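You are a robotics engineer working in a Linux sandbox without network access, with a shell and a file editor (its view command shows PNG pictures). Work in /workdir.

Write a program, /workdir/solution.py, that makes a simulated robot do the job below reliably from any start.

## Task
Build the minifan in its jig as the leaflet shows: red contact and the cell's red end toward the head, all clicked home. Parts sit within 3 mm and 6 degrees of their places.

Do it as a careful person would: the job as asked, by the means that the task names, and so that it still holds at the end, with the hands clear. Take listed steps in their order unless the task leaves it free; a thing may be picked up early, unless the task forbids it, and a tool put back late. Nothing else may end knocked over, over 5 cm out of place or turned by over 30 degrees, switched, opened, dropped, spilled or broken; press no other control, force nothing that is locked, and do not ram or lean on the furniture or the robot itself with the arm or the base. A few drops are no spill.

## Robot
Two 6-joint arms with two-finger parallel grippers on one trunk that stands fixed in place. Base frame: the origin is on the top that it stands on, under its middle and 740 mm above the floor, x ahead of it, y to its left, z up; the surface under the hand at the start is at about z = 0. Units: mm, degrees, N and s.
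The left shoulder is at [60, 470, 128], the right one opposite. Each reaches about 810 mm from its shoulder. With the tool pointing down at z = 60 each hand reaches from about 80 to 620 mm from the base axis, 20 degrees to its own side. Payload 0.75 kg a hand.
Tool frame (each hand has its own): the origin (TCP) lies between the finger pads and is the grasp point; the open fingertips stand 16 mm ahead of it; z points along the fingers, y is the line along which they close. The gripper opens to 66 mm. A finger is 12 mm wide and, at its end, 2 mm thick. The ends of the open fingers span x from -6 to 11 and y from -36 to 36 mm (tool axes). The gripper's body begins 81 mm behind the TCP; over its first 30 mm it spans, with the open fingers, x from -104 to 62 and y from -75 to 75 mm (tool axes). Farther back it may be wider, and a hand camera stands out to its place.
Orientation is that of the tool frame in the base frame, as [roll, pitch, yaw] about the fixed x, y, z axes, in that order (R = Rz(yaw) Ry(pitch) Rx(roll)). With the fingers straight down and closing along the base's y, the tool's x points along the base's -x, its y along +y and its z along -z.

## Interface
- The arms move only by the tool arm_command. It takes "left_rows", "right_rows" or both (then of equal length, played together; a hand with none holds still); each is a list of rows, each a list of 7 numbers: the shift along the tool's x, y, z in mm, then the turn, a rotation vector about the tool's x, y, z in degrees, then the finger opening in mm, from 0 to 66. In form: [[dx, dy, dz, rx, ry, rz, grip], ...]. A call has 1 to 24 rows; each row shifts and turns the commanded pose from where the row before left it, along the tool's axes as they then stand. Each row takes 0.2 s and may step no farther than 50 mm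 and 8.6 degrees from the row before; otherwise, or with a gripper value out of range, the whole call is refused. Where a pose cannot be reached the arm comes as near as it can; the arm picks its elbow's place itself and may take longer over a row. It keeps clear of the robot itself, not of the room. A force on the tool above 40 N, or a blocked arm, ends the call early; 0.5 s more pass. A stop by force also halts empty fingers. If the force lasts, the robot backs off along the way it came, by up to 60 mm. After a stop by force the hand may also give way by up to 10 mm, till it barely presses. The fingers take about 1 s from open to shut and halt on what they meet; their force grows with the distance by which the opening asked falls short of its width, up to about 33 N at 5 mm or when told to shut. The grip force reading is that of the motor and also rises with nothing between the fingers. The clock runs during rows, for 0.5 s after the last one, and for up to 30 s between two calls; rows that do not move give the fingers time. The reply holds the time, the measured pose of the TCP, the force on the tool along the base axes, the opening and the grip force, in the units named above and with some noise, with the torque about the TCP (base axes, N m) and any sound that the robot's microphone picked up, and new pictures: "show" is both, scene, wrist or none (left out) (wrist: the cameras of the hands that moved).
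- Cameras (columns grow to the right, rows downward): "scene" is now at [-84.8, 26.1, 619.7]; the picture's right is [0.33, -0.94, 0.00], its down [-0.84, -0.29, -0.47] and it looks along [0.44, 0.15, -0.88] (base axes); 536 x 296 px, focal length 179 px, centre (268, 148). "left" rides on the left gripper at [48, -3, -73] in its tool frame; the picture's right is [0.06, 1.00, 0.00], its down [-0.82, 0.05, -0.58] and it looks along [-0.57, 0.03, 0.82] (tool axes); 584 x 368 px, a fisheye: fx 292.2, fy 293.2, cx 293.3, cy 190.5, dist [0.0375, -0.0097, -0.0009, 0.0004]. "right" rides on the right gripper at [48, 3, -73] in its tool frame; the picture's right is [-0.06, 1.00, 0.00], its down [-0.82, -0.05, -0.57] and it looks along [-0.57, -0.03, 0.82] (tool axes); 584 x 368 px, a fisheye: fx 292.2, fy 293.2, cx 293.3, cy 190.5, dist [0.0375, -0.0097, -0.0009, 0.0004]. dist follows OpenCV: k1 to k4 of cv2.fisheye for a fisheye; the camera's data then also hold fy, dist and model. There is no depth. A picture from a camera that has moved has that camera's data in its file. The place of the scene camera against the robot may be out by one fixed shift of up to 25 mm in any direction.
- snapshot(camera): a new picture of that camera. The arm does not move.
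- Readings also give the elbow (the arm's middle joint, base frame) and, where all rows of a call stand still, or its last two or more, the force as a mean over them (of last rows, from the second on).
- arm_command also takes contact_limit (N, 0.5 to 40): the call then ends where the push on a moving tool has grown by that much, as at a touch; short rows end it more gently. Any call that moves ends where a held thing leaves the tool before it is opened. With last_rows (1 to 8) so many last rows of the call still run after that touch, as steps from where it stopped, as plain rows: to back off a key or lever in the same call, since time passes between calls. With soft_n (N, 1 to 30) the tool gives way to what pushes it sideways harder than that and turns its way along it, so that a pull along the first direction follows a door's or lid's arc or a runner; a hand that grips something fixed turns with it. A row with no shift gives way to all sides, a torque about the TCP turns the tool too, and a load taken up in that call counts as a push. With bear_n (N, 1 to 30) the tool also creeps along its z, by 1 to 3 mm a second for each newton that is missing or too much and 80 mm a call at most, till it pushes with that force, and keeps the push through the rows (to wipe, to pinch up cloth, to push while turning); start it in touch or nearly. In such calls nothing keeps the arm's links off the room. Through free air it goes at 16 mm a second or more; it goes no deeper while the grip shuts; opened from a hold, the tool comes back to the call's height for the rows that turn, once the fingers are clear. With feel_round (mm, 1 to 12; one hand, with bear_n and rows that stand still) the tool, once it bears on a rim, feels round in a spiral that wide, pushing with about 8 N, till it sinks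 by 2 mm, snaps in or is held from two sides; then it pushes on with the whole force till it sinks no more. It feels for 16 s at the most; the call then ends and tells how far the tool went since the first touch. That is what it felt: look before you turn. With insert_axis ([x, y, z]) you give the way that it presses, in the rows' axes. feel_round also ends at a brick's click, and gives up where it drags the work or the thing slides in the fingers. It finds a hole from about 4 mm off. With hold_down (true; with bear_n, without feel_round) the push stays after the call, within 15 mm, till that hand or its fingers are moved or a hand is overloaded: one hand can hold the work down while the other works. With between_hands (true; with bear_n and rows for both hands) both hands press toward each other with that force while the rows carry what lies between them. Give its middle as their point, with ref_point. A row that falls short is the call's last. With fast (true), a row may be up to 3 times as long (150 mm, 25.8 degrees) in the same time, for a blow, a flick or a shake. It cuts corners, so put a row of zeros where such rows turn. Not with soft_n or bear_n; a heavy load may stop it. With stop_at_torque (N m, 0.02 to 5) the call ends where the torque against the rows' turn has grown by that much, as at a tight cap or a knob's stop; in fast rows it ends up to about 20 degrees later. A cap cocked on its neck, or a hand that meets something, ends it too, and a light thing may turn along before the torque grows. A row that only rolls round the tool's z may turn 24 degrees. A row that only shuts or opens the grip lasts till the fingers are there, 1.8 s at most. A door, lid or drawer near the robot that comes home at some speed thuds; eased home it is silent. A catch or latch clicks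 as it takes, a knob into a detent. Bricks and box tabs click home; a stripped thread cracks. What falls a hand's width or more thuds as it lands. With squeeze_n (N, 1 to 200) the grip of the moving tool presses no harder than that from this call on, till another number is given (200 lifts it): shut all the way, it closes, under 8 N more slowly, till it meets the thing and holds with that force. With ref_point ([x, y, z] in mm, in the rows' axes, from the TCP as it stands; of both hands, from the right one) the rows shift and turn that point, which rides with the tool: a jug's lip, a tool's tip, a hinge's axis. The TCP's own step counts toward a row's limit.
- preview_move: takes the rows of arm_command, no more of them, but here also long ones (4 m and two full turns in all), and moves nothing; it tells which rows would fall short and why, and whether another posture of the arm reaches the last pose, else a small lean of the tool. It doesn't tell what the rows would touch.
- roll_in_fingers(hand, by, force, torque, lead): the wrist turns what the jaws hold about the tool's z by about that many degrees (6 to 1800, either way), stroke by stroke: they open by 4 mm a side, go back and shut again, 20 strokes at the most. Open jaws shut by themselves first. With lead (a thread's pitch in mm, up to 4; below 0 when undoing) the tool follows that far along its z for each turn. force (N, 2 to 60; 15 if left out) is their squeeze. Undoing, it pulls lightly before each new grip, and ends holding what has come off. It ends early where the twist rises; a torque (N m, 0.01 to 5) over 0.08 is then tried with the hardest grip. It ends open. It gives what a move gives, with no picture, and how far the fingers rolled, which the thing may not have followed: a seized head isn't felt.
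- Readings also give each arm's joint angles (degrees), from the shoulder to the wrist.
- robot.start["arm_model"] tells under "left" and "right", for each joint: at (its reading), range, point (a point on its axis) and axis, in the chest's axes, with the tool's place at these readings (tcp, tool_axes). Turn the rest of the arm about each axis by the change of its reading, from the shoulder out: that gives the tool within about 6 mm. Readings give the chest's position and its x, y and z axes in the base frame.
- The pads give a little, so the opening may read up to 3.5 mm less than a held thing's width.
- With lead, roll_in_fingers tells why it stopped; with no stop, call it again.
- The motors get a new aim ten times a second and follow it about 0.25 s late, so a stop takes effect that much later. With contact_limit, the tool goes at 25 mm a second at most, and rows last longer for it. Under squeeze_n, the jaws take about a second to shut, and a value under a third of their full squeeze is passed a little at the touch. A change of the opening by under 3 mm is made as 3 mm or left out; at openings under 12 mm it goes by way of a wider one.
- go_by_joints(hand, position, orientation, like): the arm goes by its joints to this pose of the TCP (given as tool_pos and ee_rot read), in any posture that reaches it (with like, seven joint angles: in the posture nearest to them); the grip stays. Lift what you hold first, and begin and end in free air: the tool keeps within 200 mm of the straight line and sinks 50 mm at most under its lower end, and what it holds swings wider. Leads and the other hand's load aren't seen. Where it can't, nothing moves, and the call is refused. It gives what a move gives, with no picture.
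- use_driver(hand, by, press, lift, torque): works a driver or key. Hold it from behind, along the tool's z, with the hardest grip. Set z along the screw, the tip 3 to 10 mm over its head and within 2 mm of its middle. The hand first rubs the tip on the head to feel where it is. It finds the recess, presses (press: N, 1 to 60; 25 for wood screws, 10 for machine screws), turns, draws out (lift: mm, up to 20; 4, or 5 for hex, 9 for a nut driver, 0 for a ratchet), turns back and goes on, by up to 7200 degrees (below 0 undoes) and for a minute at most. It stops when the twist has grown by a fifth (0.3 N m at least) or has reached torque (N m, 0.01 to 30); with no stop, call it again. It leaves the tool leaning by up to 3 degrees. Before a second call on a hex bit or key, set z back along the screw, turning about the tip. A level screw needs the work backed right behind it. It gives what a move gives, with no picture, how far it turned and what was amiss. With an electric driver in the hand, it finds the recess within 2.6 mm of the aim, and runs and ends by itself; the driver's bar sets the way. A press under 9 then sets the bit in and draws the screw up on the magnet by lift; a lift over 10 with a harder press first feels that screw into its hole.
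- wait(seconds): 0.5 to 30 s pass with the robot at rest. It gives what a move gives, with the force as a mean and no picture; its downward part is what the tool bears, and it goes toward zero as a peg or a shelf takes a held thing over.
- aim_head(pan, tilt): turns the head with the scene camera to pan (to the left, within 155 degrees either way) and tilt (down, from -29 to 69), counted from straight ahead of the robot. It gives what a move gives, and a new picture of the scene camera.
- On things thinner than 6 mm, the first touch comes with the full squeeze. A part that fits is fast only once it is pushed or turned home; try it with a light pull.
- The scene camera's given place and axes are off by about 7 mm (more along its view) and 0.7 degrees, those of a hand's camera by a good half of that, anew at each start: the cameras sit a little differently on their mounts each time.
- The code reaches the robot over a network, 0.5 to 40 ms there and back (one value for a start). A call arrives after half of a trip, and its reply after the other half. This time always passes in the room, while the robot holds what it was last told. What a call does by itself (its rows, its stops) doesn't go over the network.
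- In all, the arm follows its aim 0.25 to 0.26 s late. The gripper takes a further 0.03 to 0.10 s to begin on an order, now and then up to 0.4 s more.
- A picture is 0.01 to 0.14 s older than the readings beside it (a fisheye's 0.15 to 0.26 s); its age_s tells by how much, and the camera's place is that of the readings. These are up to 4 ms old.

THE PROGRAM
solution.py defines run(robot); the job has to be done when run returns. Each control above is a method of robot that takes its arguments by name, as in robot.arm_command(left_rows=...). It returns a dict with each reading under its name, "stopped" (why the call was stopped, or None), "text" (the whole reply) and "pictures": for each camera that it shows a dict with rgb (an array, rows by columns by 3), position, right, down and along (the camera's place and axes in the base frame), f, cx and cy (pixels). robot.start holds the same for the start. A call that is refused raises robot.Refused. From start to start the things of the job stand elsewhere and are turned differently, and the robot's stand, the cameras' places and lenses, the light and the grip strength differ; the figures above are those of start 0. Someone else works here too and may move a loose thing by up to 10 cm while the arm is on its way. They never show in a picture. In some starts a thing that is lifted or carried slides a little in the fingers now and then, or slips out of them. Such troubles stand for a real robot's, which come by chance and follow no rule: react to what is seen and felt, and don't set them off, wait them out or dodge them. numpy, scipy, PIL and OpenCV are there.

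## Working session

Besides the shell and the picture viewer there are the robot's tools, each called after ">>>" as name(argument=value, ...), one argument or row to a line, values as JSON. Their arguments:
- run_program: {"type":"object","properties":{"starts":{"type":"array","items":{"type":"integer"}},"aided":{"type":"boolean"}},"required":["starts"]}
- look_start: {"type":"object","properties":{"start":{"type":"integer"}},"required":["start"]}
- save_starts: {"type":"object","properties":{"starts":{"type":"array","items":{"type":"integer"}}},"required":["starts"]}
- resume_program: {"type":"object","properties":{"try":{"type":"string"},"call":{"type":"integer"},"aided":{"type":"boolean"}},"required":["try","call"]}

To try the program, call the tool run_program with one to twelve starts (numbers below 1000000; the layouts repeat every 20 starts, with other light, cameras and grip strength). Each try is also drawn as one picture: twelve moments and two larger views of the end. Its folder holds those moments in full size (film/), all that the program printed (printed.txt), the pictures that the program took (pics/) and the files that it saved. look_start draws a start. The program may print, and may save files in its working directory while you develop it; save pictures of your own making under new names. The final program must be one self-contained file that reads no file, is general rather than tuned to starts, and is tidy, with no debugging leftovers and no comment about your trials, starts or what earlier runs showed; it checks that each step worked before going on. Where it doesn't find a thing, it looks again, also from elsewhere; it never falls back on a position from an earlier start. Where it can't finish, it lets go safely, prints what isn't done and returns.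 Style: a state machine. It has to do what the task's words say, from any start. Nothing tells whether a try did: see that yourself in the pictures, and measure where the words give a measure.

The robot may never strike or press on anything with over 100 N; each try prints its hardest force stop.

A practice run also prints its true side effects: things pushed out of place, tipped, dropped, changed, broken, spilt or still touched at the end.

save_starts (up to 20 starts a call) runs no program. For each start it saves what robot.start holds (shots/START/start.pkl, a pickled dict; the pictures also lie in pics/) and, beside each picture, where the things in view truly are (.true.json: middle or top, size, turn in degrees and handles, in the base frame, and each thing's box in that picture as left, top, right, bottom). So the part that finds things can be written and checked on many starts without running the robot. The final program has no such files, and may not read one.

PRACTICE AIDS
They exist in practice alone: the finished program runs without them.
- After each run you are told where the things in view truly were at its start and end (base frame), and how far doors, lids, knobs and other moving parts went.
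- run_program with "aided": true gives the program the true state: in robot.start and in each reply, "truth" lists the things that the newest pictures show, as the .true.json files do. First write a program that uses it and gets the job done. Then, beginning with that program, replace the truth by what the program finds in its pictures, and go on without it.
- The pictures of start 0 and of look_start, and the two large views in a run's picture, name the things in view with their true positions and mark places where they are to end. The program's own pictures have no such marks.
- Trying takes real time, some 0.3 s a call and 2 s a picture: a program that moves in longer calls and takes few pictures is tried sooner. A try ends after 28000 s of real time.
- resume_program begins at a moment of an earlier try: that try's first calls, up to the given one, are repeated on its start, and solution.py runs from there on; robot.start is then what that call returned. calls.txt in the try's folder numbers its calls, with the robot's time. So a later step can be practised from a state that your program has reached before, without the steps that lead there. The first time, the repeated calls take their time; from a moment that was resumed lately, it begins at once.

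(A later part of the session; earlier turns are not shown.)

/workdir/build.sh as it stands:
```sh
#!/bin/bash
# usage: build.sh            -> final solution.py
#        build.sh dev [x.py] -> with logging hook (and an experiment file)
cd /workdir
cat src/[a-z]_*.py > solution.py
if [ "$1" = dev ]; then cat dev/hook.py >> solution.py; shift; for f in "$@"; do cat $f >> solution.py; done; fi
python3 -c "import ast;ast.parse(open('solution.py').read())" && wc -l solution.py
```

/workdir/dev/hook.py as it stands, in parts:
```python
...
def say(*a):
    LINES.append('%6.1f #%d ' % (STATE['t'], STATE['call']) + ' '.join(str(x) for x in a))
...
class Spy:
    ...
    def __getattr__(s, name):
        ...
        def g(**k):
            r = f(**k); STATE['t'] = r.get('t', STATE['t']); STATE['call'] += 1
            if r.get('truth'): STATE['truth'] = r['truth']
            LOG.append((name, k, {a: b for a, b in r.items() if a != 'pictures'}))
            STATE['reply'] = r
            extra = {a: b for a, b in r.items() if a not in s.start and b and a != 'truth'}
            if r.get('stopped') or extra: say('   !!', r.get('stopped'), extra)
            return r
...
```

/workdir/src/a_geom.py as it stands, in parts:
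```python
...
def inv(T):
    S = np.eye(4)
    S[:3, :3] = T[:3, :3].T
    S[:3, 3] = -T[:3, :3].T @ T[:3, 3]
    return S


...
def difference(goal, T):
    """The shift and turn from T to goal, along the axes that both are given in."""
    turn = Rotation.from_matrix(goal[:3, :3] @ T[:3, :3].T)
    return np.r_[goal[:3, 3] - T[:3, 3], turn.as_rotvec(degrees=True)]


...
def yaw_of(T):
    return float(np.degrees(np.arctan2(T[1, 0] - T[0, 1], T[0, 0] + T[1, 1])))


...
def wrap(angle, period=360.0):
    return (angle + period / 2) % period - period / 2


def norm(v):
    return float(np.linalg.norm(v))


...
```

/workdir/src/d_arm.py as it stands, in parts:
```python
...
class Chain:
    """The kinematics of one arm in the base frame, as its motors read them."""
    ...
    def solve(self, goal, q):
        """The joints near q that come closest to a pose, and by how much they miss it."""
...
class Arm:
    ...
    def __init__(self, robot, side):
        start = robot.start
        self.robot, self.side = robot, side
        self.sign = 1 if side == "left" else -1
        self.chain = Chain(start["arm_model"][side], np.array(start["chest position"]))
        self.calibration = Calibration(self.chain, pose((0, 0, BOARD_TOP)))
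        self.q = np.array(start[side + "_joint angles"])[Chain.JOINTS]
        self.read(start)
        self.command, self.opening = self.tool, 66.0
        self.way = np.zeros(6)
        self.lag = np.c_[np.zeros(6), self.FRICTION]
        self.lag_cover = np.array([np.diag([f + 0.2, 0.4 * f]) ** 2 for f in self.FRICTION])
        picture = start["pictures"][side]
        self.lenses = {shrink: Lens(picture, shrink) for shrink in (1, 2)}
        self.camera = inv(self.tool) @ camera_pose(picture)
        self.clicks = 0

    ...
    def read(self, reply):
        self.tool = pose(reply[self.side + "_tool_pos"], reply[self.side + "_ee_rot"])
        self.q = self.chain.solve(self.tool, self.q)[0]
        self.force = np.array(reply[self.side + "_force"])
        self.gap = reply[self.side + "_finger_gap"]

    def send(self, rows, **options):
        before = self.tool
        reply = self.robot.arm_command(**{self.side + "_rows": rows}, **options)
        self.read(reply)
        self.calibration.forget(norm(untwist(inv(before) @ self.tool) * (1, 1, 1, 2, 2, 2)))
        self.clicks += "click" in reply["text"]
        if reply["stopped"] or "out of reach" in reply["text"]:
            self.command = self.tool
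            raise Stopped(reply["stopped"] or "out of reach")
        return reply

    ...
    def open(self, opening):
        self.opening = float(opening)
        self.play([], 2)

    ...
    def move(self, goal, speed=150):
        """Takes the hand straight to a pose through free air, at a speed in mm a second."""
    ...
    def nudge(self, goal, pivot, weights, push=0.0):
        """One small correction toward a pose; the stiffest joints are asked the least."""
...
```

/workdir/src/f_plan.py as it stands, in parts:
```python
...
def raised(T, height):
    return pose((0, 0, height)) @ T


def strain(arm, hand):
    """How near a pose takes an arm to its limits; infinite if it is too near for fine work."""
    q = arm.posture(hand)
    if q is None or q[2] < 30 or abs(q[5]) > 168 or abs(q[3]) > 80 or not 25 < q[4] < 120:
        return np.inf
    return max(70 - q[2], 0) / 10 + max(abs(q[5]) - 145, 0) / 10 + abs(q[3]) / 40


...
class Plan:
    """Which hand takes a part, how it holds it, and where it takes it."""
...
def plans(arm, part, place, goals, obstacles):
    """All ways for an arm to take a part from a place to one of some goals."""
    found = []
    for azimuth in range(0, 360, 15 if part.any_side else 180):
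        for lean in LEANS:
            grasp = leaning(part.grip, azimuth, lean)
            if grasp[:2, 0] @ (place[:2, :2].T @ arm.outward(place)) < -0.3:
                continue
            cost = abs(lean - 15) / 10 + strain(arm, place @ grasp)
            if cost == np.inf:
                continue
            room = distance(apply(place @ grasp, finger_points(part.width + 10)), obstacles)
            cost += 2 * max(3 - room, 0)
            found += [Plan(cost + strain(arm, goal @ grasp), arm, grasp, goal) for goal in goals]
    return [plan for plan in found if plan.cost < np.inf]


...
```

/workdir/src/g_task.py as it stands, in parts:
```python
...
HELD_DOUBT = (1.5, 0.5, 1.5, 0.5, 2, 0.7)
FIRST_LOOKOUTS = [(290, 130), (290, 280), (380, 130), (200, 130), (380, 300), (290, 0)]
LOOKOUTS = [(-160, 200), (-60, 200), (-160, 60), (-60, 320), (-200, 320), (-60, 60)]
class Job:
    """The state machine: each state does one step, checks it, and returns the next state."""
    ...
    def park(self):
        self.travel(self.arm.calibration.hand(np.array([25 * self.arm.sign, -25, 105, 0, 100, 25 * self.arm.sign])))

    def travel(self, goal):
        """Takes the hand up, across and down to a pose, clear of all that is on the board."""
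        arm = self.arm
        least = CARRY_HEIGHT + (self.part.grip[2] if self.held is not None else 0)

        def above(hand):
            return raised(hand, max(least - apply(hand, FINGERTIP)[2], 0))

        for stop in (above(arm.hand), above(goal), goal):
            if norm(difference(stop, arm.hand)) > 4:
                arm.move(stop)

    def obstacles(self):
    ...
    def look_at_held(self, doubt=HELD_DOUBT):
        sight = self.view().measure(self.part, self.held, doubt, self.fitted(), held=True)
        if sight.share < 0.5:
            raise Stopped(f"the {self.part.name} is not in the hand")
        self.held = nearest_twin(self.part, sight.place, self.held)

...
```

```bash
cd /workdir && cut -c1-230 runs/011_start9/log.txt
```

```text
   0.0 #0 find_jig motor
   1.6 #1    !! None {"left joints allow a turn about the tool's z of": [200.0, -150.0]}
   1.6 #1    move left [258.67 375.85 240.43] miss [-0.09 -1.45 -3.46  0.61  0.97 -0.05] q [ 25. -26. 105.   0. 100.  25.]
   5.8 #2    !! None {"right joints allow a turn about the tool's z of": [200.0, -140.0]}
   5.8 #2    move right [ 258.72 -564.17  240.34] miss [ 5.46 -0.97  3.84 -1.2   0.26 -0.05] q [-26. -26. 106.   1. 100. -26.]
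   6.5 #3    !! None {"right joints allow a turn about the tool's z of": [200.0, -150.0]}
   6.5 #3    move right [ 258.72 -564.17  240.34] miss [-4.24 -0.47  4.24 -0.6  -0.84 -0.24] q [-25. -24. 105.   0. 100. -25.]
   7.4 #4    !! None {"right joints allow a turn about the tool's z of": [200.0, -150.0]}
   7.4 #4    move right [ 258.72 -564.17  240.34] miss [-2.44  1.43  2.54 -0.5  -0.74 -0.24] q [-25. -24. 105.   0. 100. -25.]
   9.8 #5    !! None {"left joints allow a turn about the tool's z of": [230.0, -110.0]}
   9.8 #5    move left [286.75 130.   193.  ] miss [ 3.9   2.1   7.7  -1.2  -0.6   0.11] q [57. 11. 77. -0. 93. 56.]
  10.5 #6    !! None {"left joints allow a turn about the tool's z of": [230.0, -120.0]}
  10.5 #6    move left [286.75 130.   193.  ] miss [ 1.4  1.8  4.2 -0.8 -0.2  0. ] q [56. 11. 77. -0. 93. 56.]
  11.2 #7    !! None {'left_mean force': [1.43, -2.79, -0.41], 'right_mean force': [1.62, -0.75, 0.09], "left joints allow a turn about the tool's z of": [230.0, -120.0]}
  11.2 #7    see jig 0.22/459 dhand [0. 0. 0. 0. 0. 0.]
  11.2 #7    see jig 0.89/1661 dhand [-39.11  -0.04  -0.9   -0.43   0.02   1.45]
  14.1 #8    !! None {"left joints allow a turn about the tool's z of": [190.0, -150.0]}
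  14.1 #8    move left [-174.18  300.59  239.26] miss [-2.4  -1.83  1.22  0.32  0.25 -0.06] q [ 24. -25. 105.   0.  99.  24.]
  17.7 #9    !! None {"right joints allow a turn about the tool's z of": [110.0, -230.0]}
  17.7 #9    move right [ 286.75 -130.    193.  ] miss [ 4.1  -4.1  -8.3  -0.5   1.6  -0.31] q [57.  9. 76. -1. 93. 57.]
  18.4 #10    !! None {"right joints allow a turn about the tool's z of": [110.0, -230.0]}
  18.4 #10    move right [ 286.75 -130.    193.  ] miss [ 1.4 -3.7 -4.6 -0.2  1.1  0.1] q [57. 10. 76. -1. 93. 57.]
  19.2 #11    !! None {'left_mean force': [2.48, -1.2, 1.42], 'right_mean force': [0.2, 1.0, 1.49], "right joints allow a turn about the tool's z of": [110.0, -230.0]}
  19.2 #11    see jig 0.26/353 dhand [0. 0. 0. 0. 0. 0.]
  19.2 #11    see jig 0.84/960 dhand [-74.77  15.82  -1.23  -2.27  -4.46  -5.53]
  19.2 #11 find_part motor
  20.4 #12    !! None {"right joints allow a turn about the tool's z of": [120.0, -220.0]}
  20.4 #12    move right [-163.25 -200.    174.  ] miss [-0.8  -0.23  1.05  0.63  0.16  0.53] q [54. 10. 80.  5. 91. 54.]
  21.1 #13    !! None {'left_mean force': [2.18, -1.24, 0.96], 'right_mean force': [3.99, 5.09, 1.65], "right joints allow a turn about the tool's z of": [120.0, -220.0]}
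  21.1 #13    see jig 0.83/806 dhand [ 0.01 -0.62 -0.52  0.13 -0.13 -0.05]
  21.1 #13    search {'switch cover': ([23.6, -119.9], 0), 'red contact': ([-116.1, -124.1], 0), 'black contact': ([-116.3, -204.9], 1), 'cell': ([-2.0, -305.3], 0), 'strap eye': ([-136.9, -294.8], -2), 'battery lid': ([0.3, -212.
  26.4 #14    !! None {"right joints allow a turn about the tool's z of": [200.0, -140.0]}
  26.4 #14    move right [-207.65 -643.51  240.2 ] miss [ 8.82  0.24  5.57 -1.24 -0.35  0.33] q [-27. -26. 107.   1. 100. -26.]
  27.1 #15    !! None {"right joints allow a turn about the tool's z of": [200.0, -150.0]}
  27.1 #15    move right [-207.65 -643.51  240.2 ] miss [-2.72  1.02  5.59 -1.22 -0.95 -0.76] q [-26. -24. 105.   1. 100. -26.]
  28.7 #16    !! None {"left joints allow a turn about the tool's z of": [220.0, -130.0]}
  28.7 #16    move left [-163.25  200.    174.  ] miss [ 1.35 -1.56  2.28 -0.56 -0.51  0.59] q [ 42. -12. 107.  -0.  86.  44.]
  29.4 #17    !! None {'left_mean force': [-1.48, 1.77, -0.51], 'right_mean force': [-1.98, 1.03, -1.65], "left joints allow a turn about the tool's z of": [220.0, -130.0]}
  29.4 #17    see jig 0.91/803 dhand [-7.54 -0.08  0.65  0.04 -0.03 -0.11]
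  29.4 #17    search {'motor clamp': ([-95.5, 199.6], 0), 'rotor': ([16.8, 154.6], 0), 'grille': ([7.4, 289.4], 18), 'centre cap': ([-110.7, 284.8], -1), 'circuit board': ([-170.9, 119.9], 0), 'button': ([-175.6, 200.2], 0)}
  32.1 #18    !! None {"left joints allow a turn about the tool's z of": [200.0, -140.0]}
  32.1 #18    move left [-63.25 200.   174.  ] miss [ 0.87  1.85 -0.43 -0.14 -0.2  -0.24] q [31.  4. 88. -0. 89. 34.]
  32.8 #19    !! None {'left_mean force': [-4.3, 2.46, -2.45], 'right_mean force': [-1.66, 0.65, -1.9], "left joints allow a turn about the tool's z of": [200.0, -140.0]}
  32.8 #19    see jig 0.92/1087 dhand [-0.26 -0.28  0.43 -0.01  0.15  0.08]
  32.8 #19    search {'motor': ([-86.4, 120.1], 0)}
  32.8 #19 choose_grasp motor
  32.8 #19 approach motor
  39.2 #20    !! None {"left joints allow a turn about the tool's z of": [40.0, -300.0]}
  40.4 #21    !! None {"left joints allow a turn about the tool's z of": [30.0, -310.0]}
  40.4 #21    move left [-86.42 120.1   77.5 ] miss [-0.97  1.64 -8.19  0.89  0.87  0.08] q [  47.    3.  109.   -9.   55. -142.]
  41.1 #22    !! None {"left joints allow a turn about the tool's z of": [30.0, -310.0]}
  41.1 #22    move left [-86.42 120.1   77.5 ] miss [-0.58  1.21  2.74 -0.23 -0.11  0.25] q [  47.    4.  109.   -9.   54. -142.]
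  41.9 #23    !! None {'left_mean force': [-0.29, -0.14, 1.57], 'right_mean force': [-0.93, 0.23, -0.83], "left joints allow a turn about the tool's z of": [30.0, -310.0]}
  41.9 #23    see jig 0.78/963 dhand [-1.38 -0.74 -0.56 -0.59  0.33 -0.14] motor 1.00/100 d [-0.15 -0.3   0.   -0.   -0.    0.35] at [-86.57 119.8    0.    -0.    -0.    -0.07]
  41.9 #23    search {'motor': ([-86.6, 119.8], 0)}
  41.9 #23 pick motor
  43.7 #24    !! None {"left joints allow a turn about the tool's z of": [30.0, -310.0]}
  43.7 #24    move left [-86.56 119.78  34.5 ] miss [-0.17  0.49 -0.09  0.08 -0.27  0.22] q [  47.    8.  113.  -10.   47. -140.]
  43.7 #24    settle True 0 [-0.1   0.54 -0.06  0.08 -0.27  0.22] -> [-0.1   0.54 -0.06  0.08 -0.27  0.22]
  44.4 #25    !! None {'left_mean force': [0.39, -0.05, 2.34], 'right_mean force': [-0.76, 0.57, -0.68], "left joints allow a turn about the tool's z of": [30.0, -310.0]}
  44.4 #25    see jig 0.74/783 dhand [-0.16 -0.05  0.45 -0.1  -0.1  -0.01] motor 0.96/128 d [-0.13  0.08 -0.01 -0.   -0.01  0.42] at [-86.69 119.86  -0.01  -0.    -0.01  -0.  ]
  45.7 #26    !! None {"left joints allow a turn about the tool's z of": [30.0, -310.0]}
  45.7 #26    move left [-86.69 119.86   7.49] miss [-0.78  0.    1.09 -0.22  0.   -0.1 ] q [  47.   11.  115.  -12.   42. -138.]
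  46.6 #27    !! None {"left joints allow a turn about the tool's z of": [30.0, -310.0]}
  47.3 #28    !! None {"left joints allow a turn about the tool's z of": [30.0, -310.0]}
  48.1 #29    !! None {"left joints allow a turn about the tool's z of": [30.0, -310.0]}
  48.9 #30    !! None {"left joints allow a turn about the tool's z of": [30.0, -310.0]}
  48.9 #30    settle False 4 [-0.78 -0.06  1.1  -0.22  0.   -0.1 ] -> [ 0.01  1.81  0.39 -0.02  0.06  0.15]
  49.6 #31    !! None {'left_mean force': [0.51, -1.02, -2.51], 'right_mean force': [-1.07, 0.36, -0.35], "left joints allow a turn about the tool's z of": [30.0, -310.0]}
  49.6 #31    see jig 0.68/545 dhand [ 0.07  0.11  0.45  0.07 -0.03 -0.08] motor 0.93/165 d [-0.    0.34 -0.02 -0.   -0.01  0.66] at [-86.69 120.2   -0.04  -0.01  -0.02   0.24]
  50.6 #32    !! None {"left joints allow a turn about the tool's z of": [30.0, -310.0]}
  51.3 #33    !! None {"left joints allow a turn about the tool's z of": [30.0, -310.0]}
  52.1 #34    !! None {"left joints allow a turn about the tool's z of": [30.0, -310.0]}
  52.1 #34    settle True 3 [ 0.07  2.34 -0.27 -0.11 -0.02  0.33] -> [ 0.55 -0.45 -0.77  0.01  0.05  0.15]
  53.4 #35    !! None {'left_mean force': [0.08, -0.47, 2.32], 'right_mean force': [-0.74, 0.1, -0.39], "left joints allow a turn about the tool's z of": [30.0, -310.0]}
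  53.4 #35 carry motor
  54.4 #36    !! None {"left joints allow a turn about the tool's z of": [30.0, -310.0]}
  54.4 #36    move left [-86.61 120.81  20.23] miss [ 0.49 -1.05  0.29 -0.33 -0.14 -0.08] q [  47.    9.  115.  -12.   45. -138.]
  55.3 #37    !! None {"left joints allow a turn about the tool's z of": [30.0, -310.0]}
  55.3 #37    move left [-87.13 121.96  69.5 ] miss [ 1.92 -2.11  1.6   0.02  0.09 -0.19] q [  47.    4.  111.  -10.   53. -140.]
  57.1 #38    !! None {"left joints allow a turn about the tool's z of": [30.0, -310.0]}
  57.1 #38    move left [-0.08  0.02 69.5 ] miss [-0.96 -3.2  -0.76 -0.3  -0.03 -0.11] q [  49.   31.   69.  -10.   68. -141.]
  58.0 #39    !! None {"left joints allow a turn about the tool's z of": [30.0, -310.0]}
  58.0 #39    move left [-0.08  0.02 29.07] miss [-0.78  0.73 -0.45  0.21  0.06  0.1 ] q [  49.   34.   73.  -10.   61. -139.]
  58.0 #39 align motor
  58.8 #40    !! None {'left_mean force': [0.76, -0.54, 1.83], 'right_mean force': [-0.87, 0.25, -0.35], "left joints allow a turn about the tool's z of": [30.0, -310.0]}
  58.8 #40    see jig 0.82/2135 dhand [-0.82 -0.31 -0.01  0.04 -0.18  0.08] motor 0.77/105 d [ 0.19 -0.15  0.73  0.03  1.2   0.03] at [-0.06 -1.33 21.57 -0.05  0.94  0.04]
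  59.8 #41    !! None {"left joints allow a turn about the tool's z of": [30.0, -310.0]}
  59.8 #41    settle True 1 [ 0.06  1.33 -8.77  0.06 -0.94 -0.01] -> [-0.77  0.16  0.12 -0.56 -0.62 -0.09]
  60.5 #42    !! None {'left_mean force': [0.4, -0.28, 1.91], 'right_mean force': [-0.4, 0.04, -0.26], "left joints allow a turn about the tool's z of": [30.0, -310.0]}
  60.5 #42    see jig 0.81/2138 dhand [-0.09  0.21  0.14  0.05 -0.08  0.07] motor 0.73/103 d [-0.07 -0.09 -0.26 -0.06  0.48 -0.03] at [ 0.56 -0.06 12.36  0.55  1.03  0.04]
  61.5 #43    !! None {"left joints allow a turn about the tool's z of": [30.0, -310.0]}
  62.3 #44    !! None {"left joints allow a turn about the tool's z of": [30.0, -310.0]}
  63.0 #45    !! None {"left joints allow a turn about the tool's z of": [30.0, -310.0]}
  63.8 #46    !! None {"left joints allow a turn about the tool's z of": [30.0, -310.0]}
  64.5 #47    !! None {"left joints allow a turn about the tool's z of": [30.0, -310.0]}
  65.3 #48    !! None {"left joints allow a turn about the tool's z of": [30.0, -310.0]}
  65.3 #48    settle True 6 [-0.56  0.06 -3.56 -0.55 -1.03 -0.07] -> [ 0.34 -0.34 -0.25 -0.36 -0.27  0.06]
  66.0 #49    !! None {'left_mean force': [4.5, -5.45, -0.87], 'right_mean force': [-0.54, -0.18, -0.03], "left joints allow a turn about the tool's z of": [30.0, -310.0]}
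  66.0 #49    see jig 0.80/2152 dhand [ 0.   -0.   -0.01  0.04 -0.06 -0.02] motor 0.74/108 d [-0.05 -0.03 -0.31 -0.07  0.31 -0.09] at [-0.41  0.31  8.83  0.33  0.52 -0.16]
  67.0 #50    !! None {"left joints allow a turn about the tool's z of": [30.0, -310.0]}
  67.7 #51    !! None {"left joints allow a turn about the tool's z of": [30.0, -310.0]}
  68.5 #52    !! None {"left joints allow a turn about the tool's z of": [30.0, -310.0]}
  68.5 #52    settle True 3 [ 0.41 -0.31 -0.03 -0.33 -0.52  0.07] -> [-0.25  0.05  0.08 -0.17  0.15 -0.02]
  68.5 #52 insert motor
  68.5 #52       start off [ 0.25 -0.05  6.12  0.17 -0.15  0.02] F [ 5.2 -5.8 -2.2] gap 22.4
  69.2 #53    !! None {"left joints allow a turn about the tool's z of": [30.0, -310.0]}
  69.2 #53       h 4.2 off [-0.7   0.73  3.81  0.09 -0.02 -0.01] F [ 0.9 -0.7  1.3] gap 22.4
  70.0 #54    !! None {"left joints allow a turn about the tool's z of": [30.0, -310.0]}
  70.0 #54       h 2.7 off [-0.7   0.73  3.71  0.09 -0.02 -0.01] F [ 0.9 -0.9  1. ] gap 22.4
  70.8 #55    !! None {"left joints allow a turn about the tool's z of": [30.0, -310.0]}
  70.8 #55       h 1.2 off [-0.57  0.48  3.63 -0.02 -0.1  -0.04] F [ 1.3 -1.6  0.9] gap 22.4
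  71.5 #56    !! None {'left_mean force': [1.48, -1.63, 0.96], 'right_mean force': [-0.31, 0.14, -0.14], "left joints allow a turn about the tool's z of": [30.0, -310.0]}
  71.5 #56    see jig 0.80/2163 dhand [ 0.32 -0.39 -0.21 -0.07  0.02 -0.11] motor 0.77/109 d [ 0.03  0.01 -0.19 -0.05 -0.17 -0.02] at [-0.29  0.22  5.62 -0.04 -0.27 -0.14]
  72.5 #57    !! None {"left joints allow a turn about the tool's z of": [30.0, -310.0]}
  72.5 #57       push 2.0 off [-0.41  0.4   1.13 -0.14 -0.25 -0.14] F [ 2.5 -1.8  0.3] gap 22.4
  73.2 #58    !! None {"left joints allow a turn about the tool's z of": [30.0, -310.0]}
  73.2 #58       push 4.0 off [-0.41  0.42  0.84 -0.14 -0.24 -0.04] F [ 2.7 -2.2  1.2] gap 22.4
  74.0 #59    !! None {"left joints allow a turn about the tool's z of": [30.0, -310.0]}
  74.0 #59       push 6.0 off [-0.48  0.49 -0.14 -0.25 -0.32  0.03] F [ 4.6 -5.2  2.6] gap 22.4
  74.8 #60    !! None {"left joints allow a turn about the tool's z of": [30.0, -310.0]}
  74.8 #60       push 9.0 off [-0.48  0.39 -0.24 -0.25 -0.32  0.03] F [ 3.1 -3.7  5. ] gap 22.4
  75.5 #61    !! None {"left joints allow a turn about the tool's z of": [30.0, -310.0]}
  75.5 #61       push 12.0 off [-0.48  0.39 -0.34 -0.25 -0.32  0.03] F [ 1.1 -1.4  8.7] gap 22.4
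  76.2 #62    !! None {"left joints allow a turn about the tool's z of": [30.0, -310.0]}
  76.2 #62       push 16.0 off [-0.42  0.37 -0.55 -0.32 -0.2   0.11] F [ 5.5 -6.1 10.3] gap 22.4
  77.0 #63    !! None {"left joints allow a turn about the tool's z of": [30.0, -310.0]}
  77.0 #63       push 20.0 off [-0.52  0.49 -0.85 -0.32 -0.2   0.21] F [ 6.  -5.5 14.3] gap 22.4
  77.8 #64    !! None {"left joints allow a turn about the tool's z of": [30.0, -310.0]}
  77.8 #64       push 25.0 off [-0.51  0.63 -1.05 -0.23 -0.22  0.23] F [ 6.1 -6.5 19.7] gap 22.4
  78.5 #65    !! None {"left joints allow a turn about the tool's z of": [30.0, -310.0]}
  78.5 #65       push 30.0 off [-0.48  0.62 -1.04 -0.25 -0.31  0.23] F [ 4.2 -5.  21.6] gap 22.4
  79.2 #66    !! None {'left_mean force': [4.66, -4.07, 21.67], 'right_mean force': [-0.35, 0.07, -0.24], "left joints allow a turn about the tool's z of": [30.0, -310.0]}
  79.2 #66    see jig 0.80/2173 dhand [ 0.23 -0.2   0.36 -0.03  0.02 -0.04] motor 0.88/128 d [ 0.46  0.13 -0.89  0.02 -2.28  0.03] at [ 0.5   0.54  1.05 -0.26 -2.58  0.13]
  80.2 #67    !! None {"left joints allow a turn about the tool's z of": [30.0, -310.0]}
  80.2 #67       relax off [ 0.49  0.45 -1.45 -0.17 -2.6  -0.17] F [ 6.1 -4.9  2.2] gap 22.4
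  80.2 #67 release motor
  81.8 #68    !! None {'left_mean force': [-1.49, 1.6, -0.33], 'right_mean force': [-0.37, 0.3, -0.22], "left joints allow a turn about the tool's z of": [30.0, -310.0]}
  83.0 #69    !! None {"left joints allow a turn about the tool's z of": [30.0, -310.0]}
  83.0 #69    move left [-0.62  0.82 45.3 ] miss [-0.25  1.27 -0.52  0.    0.07  0.17] q [  50.   32.   74.  -12.   62. -139.]
  83.0 #69 verify motor
  83.7 #70    !! None {'left_mean force': [1.44, -1.63, -2.71], 'right_mean force': [-0.11, -0.1, 0.03], "left joints allow a turn about the tool's z of": [30.0, -310.0]}
< truncated lines 143-159 >
...6    move left [-96.17 200.38  25.31] miss [ 1.24 -0.37 -1.82  0.29 -0.21 -0.17] q [ 26.   0. 124.  16.  47. 124.]
  98.7 #77    !! None {"left joints allow a turn about the tool's z of": [300.0, -50.0]}
  99.5 #78    !! None {"left joints allow a turn about the tool's z of": [300.0, -50.0]}
 100.2 #79    !! None {"left joints allow a turn about the tool's z of": [300.0, -50.0]}
 101.0 #80    !! None {"left joints allow a turn about the tool's z of": [300.0, -50.0]}
 101.0 #80    settle False 4 [ 1.27 -0.3  -1.85  0.29 -0.21 -0.17] -> [ 0.31 -0.05  0.96  0.11  0.03 -0.15]
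 101.7 #81    !! None {'left_mean force': [-2.21, 1.05, -0.9], 'right_mean force': [-0.14, 0.04, -0.04], "left joints allow a turn about the tool's z of": [300.0, -50.0]}
 101.7 #81    see jig 1.00/100 dhand [ 0.18  0.02 -0.11 -0.1   0.04 -0.18] motor clamp 0.94/185 d [-0.02  0.07  0.02  0.   -0.   -0.69] at [-96.19 200.45   0.03   0.    -0.    -0.34]
 102.8 #82    !! None {"left joints allow a turn about the tool's z of": [300.0, -50.0]}
 102.8 #82    move left [-96.2  200.45   6.03] miss [-0.2   1.11 -1.8  -0.04  0.03  0.25] q [ 27.   3. 126.  16.  43. 123.]
 103.8 #83    !! None {"left joints allow a turn about the tool's z of": [300.0, -50.0]}
 103.8 #83    settle True 1 [-0.18  1.1  -1.79 -0.04  0.03  0.25] -> [-0.35  0.6  -0.61  0.02  0.15 -0.08]
 104.5 #84    !! None {'left_mean force': [-0.99, 0.13, 0.61], 'right_mean force': [-0.2, 0.0, -0.17], "left joints allow a turn about the tool's z of": [300.0, -50.0]}
 104.5 #84    see jig 0.98/47 dhand [-0.06 -0.05 -0.13  0.01  0.05 -0.02] motor clamp 0.93/225 d [-0.22  0.21  0.01 -0.   -0.    0.06] at [-96.42 200.66   0.04  -0.    -0.01   0.41]
 104.5 #84    settle True 0 [-0.19  0.42  0.35 -0.15 -0.06 -0.24] -> [-0.19  0.42  0.35 -0.15 -0.06 -0.24]
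 106.0 #85    !! None {'left_mean force': [-0.52, -0.01, 1.04], 'right_mean force': [-0.29, 0.28, 0.05], "left joints allow a turn about the tool's z of": [300.0, -50.0]}
 106.0 #85 carry motor clamp
 106.9 #86    !! None {"left joints allow a turn about the tool's z of": [300.0, -50.0]}
 106.9 #86    move left [-96.12 199.68  17.83] miss [ 0.12 -0.52 -0.82 -0.18 -0.06 -0.02] q [ 27.   2. 125.  16.  45. 124.]
 107.9 #87    !! None {"left joints allow a turn about the tool's z of": [300.0, -40.0]}
 107.9 #87    move left [-96.25 200.25  68.  ] miss [ 0.76 -0.18 -0.04  0.12  0.03 -0.02] q [ 27.  -4. 120.  14.  54. 127.]
 110.0 #88    !! None {"left joints allow a turn about the tool's z of": [320.0, -20.0]}
 110.0 #88    move left [ 0.27 -0.99 68.  ] miss [ 1.81 -0.14  1.39 -0.5  -0.39 -0.1 ] q [ 43.  32.  69.   8.  68. 148.]
 111.0 #89    !! None {"left joints allow a turn about the tool's z of": [320.0, -30.0]}
 111.0 #89    move left [ 0.27 -0.99 26.58] miss [-2.14  0.97  0.96 -0.32 -0.01 -0.2 ] q [ 42.  35.  72.   9.  61. 147.]
 111.0 #89 align motor clamp
 111.7 #90    !! None {'left_mean force': [0.41, -0.54, 2.11], 'right_mean force': [-0.21, 0.22, -0.21], "left joints allow a turn about the tool's z of": [320.0, -30.0]}
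 111.7 #90    see jig 0.81/1989 dhand [-0.06 -0.97 -0.07 -0.03 -0.   -0.08] motor clamp 0.75/143 d [ 0.34 -0.29 -0.37 -0.02 -0.07  0.06] at [ 2.34 -2.01 19.06  0.26 -0.06  0.18]
 112.7 #91    !! None {"left joints allow a turn about the tool's z of": [320.0, -30.0]}
 113.4 #92    !! None {"left joints allow a turn about the tool's z of": [320.0, -30.0]}
 114.2 #93    !! None {"left joints allow a turn about the tool's z of": [320.0, -30.0]}
 114.9 #94    !! None {"left joints allow a turn about the tool's z of": [320.0, -30.0]}
 115.9 #95    !! None {"left joints allow a turn about the tool's z of": [320.0, -30.0]}
 116.6 #96    !! None {"left joints allow a turn about the tool's z of": [320.0, -30.0]}
 117.4 #97    !! None {"left joints allow a turn about the tool's z of": [320.0, -30.0]}
 118.1 #98    !! None {"left joints allow a turn about the tool's z of": [320.0, -30.0]}
 118.9 #99    !! None {"left joints allow a turn about the tool's z of": [320.0, -30.0]}
 119.6 #100    !! None {"left joints allow a turn about the tool's z of": [320.0, -30.0]}
 119.6 #100    settle False 10 [-2.34  2.01 -6.26 -0.26  0.06 -0.11] -> [ 0.1  -0.71 -0.68 -0.11 -0.19  0.13]
 120.3 #101    !! None {'left_mean force': [5.03, -4.24, -0.38], 'right_mean force': [-0.25, -0.03, -0.32], "left joints allow a turn about the tool's z of": [320.0, -30.0]}
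 120.3 #101    see jig 0.80/2086 dhand [ 0.17 -0.08  0.06 -0.   -0.08 -0.08] motor clamp 0.77/153 d [-0.05  0.11  0.05 -0.05 -0.05 -0.16] at [ 0.54  0.4  13.42 -0.07 -0.17 -0.22]
 121.3 #102    !! None {"left joints allow a turn about the tool's z of": [320.0, -30.0]}
 122.1 #103    !! None {"left joints allow a turn about the tool's z of": [320.0, -30.0]}
 122.8 #104    !! None {"left joints allow a turn about the tool's z of": [320.0, -30.0]}
 123.6 #105    !! None {"left joints allow a turn about the tool's z of": [320.0, -30.0]}
 124.3 #106    !! None {"left joints allow a turn about the tool's z of": [320.0, -30.0]}
 125.1 #107    !! None {"left joints allow a turn about the tool's z of": [320.0, -30.0]}
 125.8 #108    !! None {"left joints allow a turn about the tool's z of": [320.0, -30.0]}
 126.6 #109    !! None {"left joints allow a turn about the tool's z of": [320.0, -30.0]}
 127.3 #110    !! None {"left joints allow a turn about the tool's z of": [320.0, -30.0]}
 127.3 #110    settle True 9 [-0.54 -0.4  -4.62  0.07  0.17  0.06] -> [-0.06  0.19 -0.62  0.03  0.24  0.39]
 128.1 #111    !! None {'left_mean force': [-3.32, 3.19, 0.01], 'right_mean force': [-0.08, -0.16, 0.06], "left joints allow a turn about the tool's z of": [320.0, -30.0]}
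 128.1 #111    see jig 0.80/2115 dhand [ 0.29  0.03 -0.22  0.1  -0.08  0.05] motor clamp 0.85/160 d [ 0.05  0.06  0.16 -0.02  0.39 -0.17] at [ 0.38 -0.19  9.36  0.06  0.07 -0.52]
 129.0 #112    !! None {"left joints allow a turn about the tool's z of": [320.0, -30.0]}
 129.8 #113    !! None {"left joints allow a turn about the tool's z of": [320.0, -30.0]}
 130.5 #114    !! None {"left joints allow a turn about the tool's z of": [320.0, -30.0]}
 131.3 #115    !! None {"left joints allow a turn about the tool's z of": [320.0, -30.0]}
 132.0 #116    !! None {"left joints allow a turn about the tool's z of": [320.0, -30.0]}
 132.8 #117    !! None {"left joints allow a turn about the tool's z of": [320.0, -30.0]}
 133.6 #118    !! None {"left joints allow a turn about the tool's z of": [320.0, -30.0]}
 134.3 #119    !! None {"left joints allow a turn about the tool's z of": [320.0, -30.0]}
 135.1 #120    !! None {"left joints allow a turn about the tool's z of": [320.0, -30.0]}
 135.8 #121    !! None {"left joints allow a turn about the tool's z of": [320.0, -30.0]}
 135.8 #121    settle False 10 [-0.38  0.19 -0.56 -0.06 -0.07  0.34] -> [ 0.58  1.21 -0.46  0.25 -0.03 -0.17]
 135.8 #121 insert motor clamp
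 135.8 #121       start off [-0.58 -1.21  6.66 -0.25  0.03  0.17] F [-4.3  4.2 -0.1] gap 32.9
 136.6 #122    !! None {"left joints allow a turn about the tool's z of": [320.0, -30.0]}
 136.6 #122       h 4.2 off [ 0.06 -0.2   6.06 -0.22 -0.06  0.19] F [ 0.  -1.1  2.3] gap 32.9
 137.3 #123    !! None {"left joints allow a turn about the tool's z of": [320.0, -30.0]}
 137.3 #123       h 2.7 off [-0.55  0.2   3.13  0.03  0.13 -0.03] F [-2.1  2.1  1.5] gap 32.9
 138.1 #124    !! None {"left joints allow a turn about the tool's z of": [320.0, -30.0]}
 138.1 #124       h 1.2 off [-0.07  0.3   2.23  0.03  0.13 -0.13] F [-0.4  0.9  1.5] gap 32.9
 138.8 #125    !! None {'left_mean force': [0.17, 0.47, 1.39], 'right_mean force': [-0.13, -0.04, 0.02], "left joints allow a turn about the tool's z of": [320.0, -30.0]}
 138.8 #125    see jig 0.79/2154 dhand [ 0.06  0.03 -0.19 -0.08  0.    0.19] motor clamp 0.89/146 d [-0.11 -0.09 -0.03  0.01  0.18  0.03] at [-0.24  0.24  4.51 -0.04  0.31  0.09]
 139.8 #126    !! None {"left joints allow a turn about the tool's z of": [320.0, -30.0]}
 139.8 #126       push 2.0 off [-0.23  0.25  1.62 -0.01  0.22 -0.12] F [0.9 0.  2. ] gap 32.9
 140.5 #127    !! None {"left joints allow a turn about the tool's z of": [320.0, -30.0]}
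 140.5 #127       push 4.0 off [-0.19  0.44  0.3   0.24  0.1  -0.07] F [ 1.7 -1.1  7.6] gap 32.9
 141.3 #128    !! None {"left joints allow a turn about the tool's z of": [320.0, -30.0]}
 141.3 #128       push 6.0 off [-0.12  0.3   0.32  0.09  0.26  0.17] F [-2.   2.2  9. ] gap 32.9
 142.0 #129    !! None {"left joints allow a turn about the tool's z of": [320.0, -30.0]}
 142.0 #129       push 9.0 off [-0.14  0.36  0.23 -0.    0.22 -0.13] F [-1.9  0.7 10.4] gap 32.9
 142.8 #130    !! None {"left joints allow a turn about the tool's z of": [320.0, -30.0]}
 142.8 #130       push 12.0 off [-0.21  0.4   0.12  0.12  0.16 -0.  ] F [-2.   3.1 14.7] gap 32.9
 143.7 #131    !! None {"left joints allow a turn about the tool's z of": [320.0, -30.0]}
 143.7 #131       push 16.0 off [-0.24  0.44  0.11  0.18  0.29  0.27] F [ 0.6 -1.9 17.6] gap 32.9
 144.5 #132    !! None {"left joints allow a turn about the tool's z of": [320.0, -30.0], 'heard': 'snap'}
 144.5 #132       push 20.0 off [-0.15  0.14 -0.78  0.19  0.29  0.16] F [ 1.1 -0.9 17. ] gap 32.9
 145.2 #133    !! None {"left joints allow a turn about the tool's z of": [320.0, -30.0]}
 145.2 #133       push 25.0 off [-0.16  0.13 -0.78  0.19  0.29  0.06] F [ 0.4 -1.5 22.1] gap 32.9
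 146.0 #134    !! None {"left joints allow a turn about the tool's z of": [320.0, -30.0]}
 146.0 #134       push 30.0 off [-0.16  0.2  -0.77  0.09  0.26 -0.04] F [ 1.8 -2.4 25.2] gap 32.9
 146.7 #135    !! None {'left_mean force': [4.16, -3.63, 26.24], 'right_mean force': [0.2, 0.01, -0.11], "left joints allow a turn about the tool's z of": [320.0, -30.0]}
 146.7 #135    see jig 0.80/2204 dhand [ 0.3   0.01  0.27 -0.02 -0.01 -0.  ] motor clamp 0.86/139 d [-0.1   0.05 -0.11 -0.01  0.34  0.02] at [ 0.    0.25  1.99  0.06  0.59 -0.02]
 147.8 #136    !! None {"left joints allow a turn about the tool's z of": [320.0, -30.0]}
 147.8 #136       relax off [ 0.11  0.13 -0.43  0.28  0.55 -0.02] F [-3.1  5.8  2.9] gap 32.9
 147.8 #136 release motor clamp
 149.8 #137    !! None {'left_mean force': [-1.32, 1.08, 0.04], 'right_mean force': [-0.07, -0.18, 0.05], "left joints allow a turn about the tool's z of": [320.0, -30.0]}
 150.9 #138    !! None {"left joints allow a turn about the tool's z of": [320.0, -20.0]}
 150.9 #138    move left [-0.04 -0.41 43.23] miss [ 0.24 -0.16  2.12 -0.25 -0.32  0.03] q [ 42.  33.  71.   9.  64. 147.]
 150.9 #138 verify motor clamp
 151.7 #139    !! None {'left_mean force': [0.95, -0.92, -3.11], 'right_mean force': [-0.1, -0.08, 0.12], "left joints allow a turn about the tool's z of": [320.0, -20.0]}
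 151.7 #139    see jig 0.85/2373 dhand [ 0.06  0.19 -0.31 -0.05  0.23  0.16] motor clamp 1.00/126 d [ 0.19  0.16 -0.55 -0.66 -0.46 -0.13] at [ 0.24  0.09  2.05 -0.66 -0.46 -0.13]
 151.7 #139 find_part rotor
 151.7 #139 choose_grasp rotor
 151.7 #139 approach rotor
 154.0 #140    !! None {"left joints allow a turn about the tool's z of": [320.0, -20.0]}
 154.0 #140    move left [-0.28  0.   62.  ] miss [ 0.99 -0.81  0.24 -0.09 -0.06  0.01] q [ 42.  32.  69.   8.  67. 147.]
 155.7 #141    !! None {"left joints allow a turn about the tool's z of": [280.0, -60.0]}
 155.7 #141    move left [ 16.79 154.56  79.5 ] miss [-0.8   0.24 -1.03  0.24  0.31 -0.08] q [ 24.  19.  87.  15.  68. 112.]
 156.5 #142    !! None {'left_mean force': [5.37, -2.77, -0.46], 'right_mean force': [-0.33, -0.17, 0.03], "left joints allow a turn about the tool's z of": [280.0, -60.0]}
 156.5 #142    see jig 0.99/274 dhand [-0.8   0.29 -0.63  0.22  0.07  0.05] rotor 0.73/264 d [-0.75  0.6   0.02  0.   -0.   -0.13] at [ 16.04 155.16   0.02   0.    -0.01   0.22]
 156.5 #142    search {'rotor': ([16.0, 155.2], 0)}
 156.5 #142 pick rotor
 158.3 #143    !! None {"left joints allow a turn about the tool's z of": [280.0, -60.0]}
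 158.3 #143    move left [ 16.   155.16  24.62] miss [-0.8   1.86 -2.87  0.6   0.44 -0.09] q [ 24.  22.  93.  16.  59. 109.]
 159.0 #144    !! None {"left joints allow a turn about the tool's z of": [280.0, -60.0]}
 159.0 #144    settle True 1 [-0.93  2.01 -2.95  0.6   0.44 -0.09] -> [ 0.15  0.08 -0.79  0.12  0.13 -0.11]
 159.8 #145    !! None {'left_mean force': [0.29, -0.28, 0.81], 'right_mean force': [-0.06, 0.06, 0.01], "left joints allow a turn about the tool's z of": [280.0, -60.0]}
 159.8 #145    see jig 0.99/77 dhand [-0.01  0.03 -0.42 -0.04  0.03  0.02] rotor 0.65/323 d [ 0.43 -0.21  0.03  0.01 -0.   -0.14] at [ 16.43 154.95   0.05   0.02  -0.01   0.05]
 160.8 #146    !! None {"left joints allow a turn about the tool's z of": [280.0, -60.0]}
 160.8 #146    move left [ 16.43 154.95   9.55] miss [-1.15  0.5   0.78  0.07  0.01 -0.12] q [ 24.  24.  93.  16.  58. 108.]
 161.6 #147    !! None {"left joints allow a turn about the tool's z of": [280.0, -60.0]}
 162.3 #148    !! None {"left joints allow a turn about the tool's z of": [280.0, -60.0]}
 163.1 #149    !! None {"left joints allow a turn about the tool's z of": [280.0, -60.0]}
 163.1 #149    settle True 3 [-1.17  0.52  0.77  0.07  0.01 -0.12] -> [-0.28 -0.49  0.74  0.07  0.11  0.05]
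 163.8 #150    !! None {'left_mean force': [5.22, -2.11, -1.07], 'right_mean force': [-0.27, 0.26, -0.06], "left joints allow a turn about the tool's z of": [280.0, -60.0]}
 163.8 #150    see jig 0.99/78 dhand [ 0.33 -0.02  0.09 -0.07 -0.05  0.08] rotor 0.66/340 d [ 0.36 -0.01  0.01  0.01  0.    0.06] at [ 16.8  154.94   0.06   0.02  -0.     0.11]
 163.8 #150    settle True 0 [-0.25 -0.48  0.56  0.15  0.16  0.03] -> [-0.25 -0.48  0.56  0.15  0.16  0.03]
 165.5 #151    !! None {'left_mean force': [3.06, -1.61, -0.8], 'right_mean force': [-0.17, -0.04, 0.09], "left joints allow a turn about the tool's z of": [280.0, -60.0]}
 165.5 #151 carry rotor
 166.7 #152    !! None {"left joints allow a turn about the tool's z of": [280.0, -60.0]}
 166.7 #152    move left [ 17.19 155.85  21.2 ] miss [ 0.21 -0.38  0.17  0.09 -0.    0.32] q [ 24.  23.  93.  16.  59. 109.]
 167.6 #153    !! None {"left joints allow a turn about the tool's z of": [280.0, -60.0]}
 167.6 #153    move left [ 16.94 156.21  71.5 ] miss [ 0.18 -0.44  1.19 -0.01  0.07  0.02] q [ 24.  19.  89.  15.  67. 111.]
 173.0 #154    !! None {"left joints allow a turn about the tool's z of": [120.0, -220.0]}
 176.3 #155    !! None {"left joints allow a turn about the tool's z of": [30.0, -320.0]}
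 176.3 #155    move left [-0.86  0.27 71.5 ] miss [ 1.22 -0.79 -1.59 -0.37  0.02 -0.29] q [ 49.  31.  69.  -9.  68. 216.]
 177.9 #156    !! None {'left hand out of reach, approached as far as the arm can': 'row 5 (row 5: joint 6 at its end (1 is at the shoulder); short by 1.0 mm and 3.0 degrees)', "left joints allow a turn about the tool's z of": [0.
 177.9 #156 STOPPED out of reach
 177.9 #156 give_up rotor
```

View /workdir/runs/011_start9/film.png

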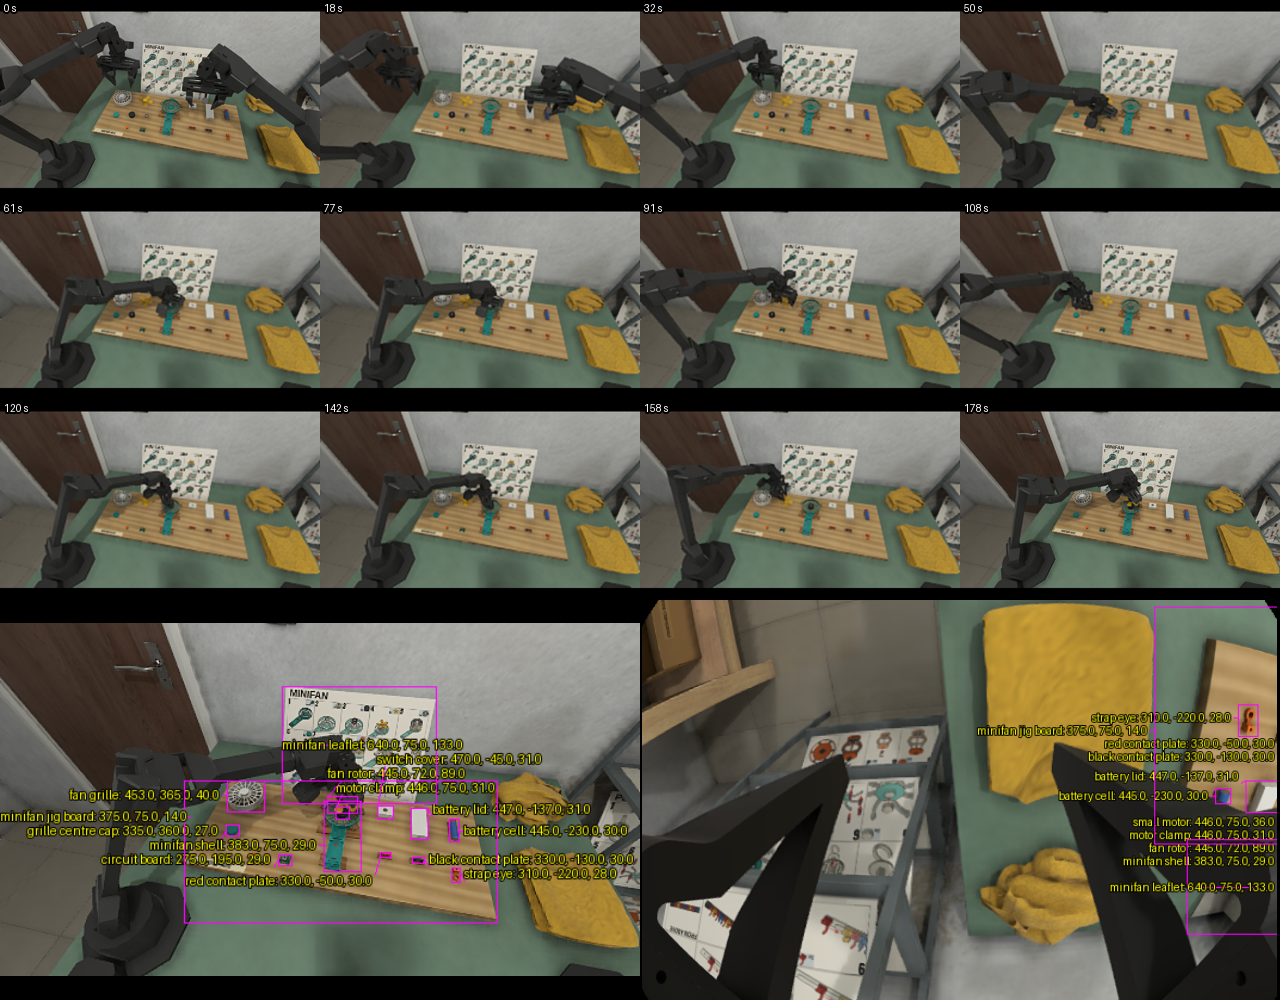

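```bash
cd /workdir && python3 - <<'E'
def sub(f,a,b,n=1):
    s=open(f).read(); assert s.count(a)>=1,(f,a); open(f,'w').write(s.replace(a,b))
sub('src/d_arm.py','''        self.q = np.array(start[side + "_joint angles"])[Chain.JOINTS]
''','')
sub('src/d_arm.py','''        self.q = self.chain.solve(self.tool, self.q)[0]
''','''        angles = np.array(reply[self.side + "_joint angles"])[Chain.JOINTS]
        self.q = self.chain.solve(self.tool, angles)[0]
''')
sub('src/d_arm.py','''self.clicks += "click" in reply["text"]''','''self.snaps += "snap" in str(reply.get("heard"))''')
sub('src/d_arm.py','self.clicks = 0','self.snaps = 0')
sub('src/g_task.py','np.array([25 * self.arm.sign, -25, 105, 0, 100, 25 * self.arm.sign])','PARKED')
sub('src/g_task.py','FIRST_LOOKOUTS =','PARKED = np.array([25.0, -25, 105, 0, 100, 25])\nFIRST_LOOKOUTS =')
sub('src/g_task.py','''        for stop in (above(arm.hand), above(goal), goal):
            if norm(difference(stop, arm.hand)) > 4:
                arm.move(stop)
''','''        last = arm.hand
        for stop in (above(last), above(goal), goal):
            if norm(difference(stop, last)) > 2:
                arm.move(stop)
            last = stop
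''')
sub('src/f_plan.py','''            found += [Plan(cost + strain(arm, goal @ grasp), arm, grasp, goal) for goal in goals]
''','''            for goal in goals:
                swing = abs(wrap(yaw_of(goal) - yaw_of(place))) / 100
                found.append(Plan(cost + swing + strain(arm, goal @ grasp), arm, grasp, goal))
''')
sub('dev/hook.py',"and a != 'truth'}","and a != 'truth' and 'allow' not in a and 'mean' not in a}")
E
cat > dev/exp1.py <<'E'
def insert(self):
    part, arm = self.part, self.arm
    seat = self.plan.goal @ inv(self.held); piv = self.held[:3, 3]
    def rep(tag):
        say('     ', tag, 'off', difference(arm.hand @ self.held, self.plan.goal), 'F', arm.force, 'gap', arm.gap)
    w = 3 / np.array([.4, .4, 1, 1, 1, 1])
    def height(): return (arm.hand @ self.held)[2, 3] - part.seat[2]
    rep('start'); s0 = arm.snaps
    h = part.mouth
    while h > -1.5:
        arm.nudge(raised(seat, h), piv, w); rep('h %.1f' % h)
        if height() > h + 3: break
        h -= 1.5
    self.look_at_held()
    for push in (2, 4, 6, 9, 12, 16, 20, 25, 30, 34):
        arm.nudge(raised(seat, height() - 0.5), piv, w, push); rep('push %.1f' % push)
        if arm.snaps > s0 or (part.name == 'motor' and push > 6): break
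    self.look_at_held()
    arm.nudge(arm.hand, piv, w, 0); rep('relax')
    return self.release
Job.insert = insert
def set_back(self, reason):
    self.arm.open(min(self.arm.gap + 10, 66)); self.held = None
    self.arm.move(raised(self.arm.hand, 40), 60)
    self.todo.pop(0)
    return self.find_part if self.todo else self.finish
Job.set_back = set_back
E
./build.sh dev dev/exp1.py
```

```text
1366 solution.py
```

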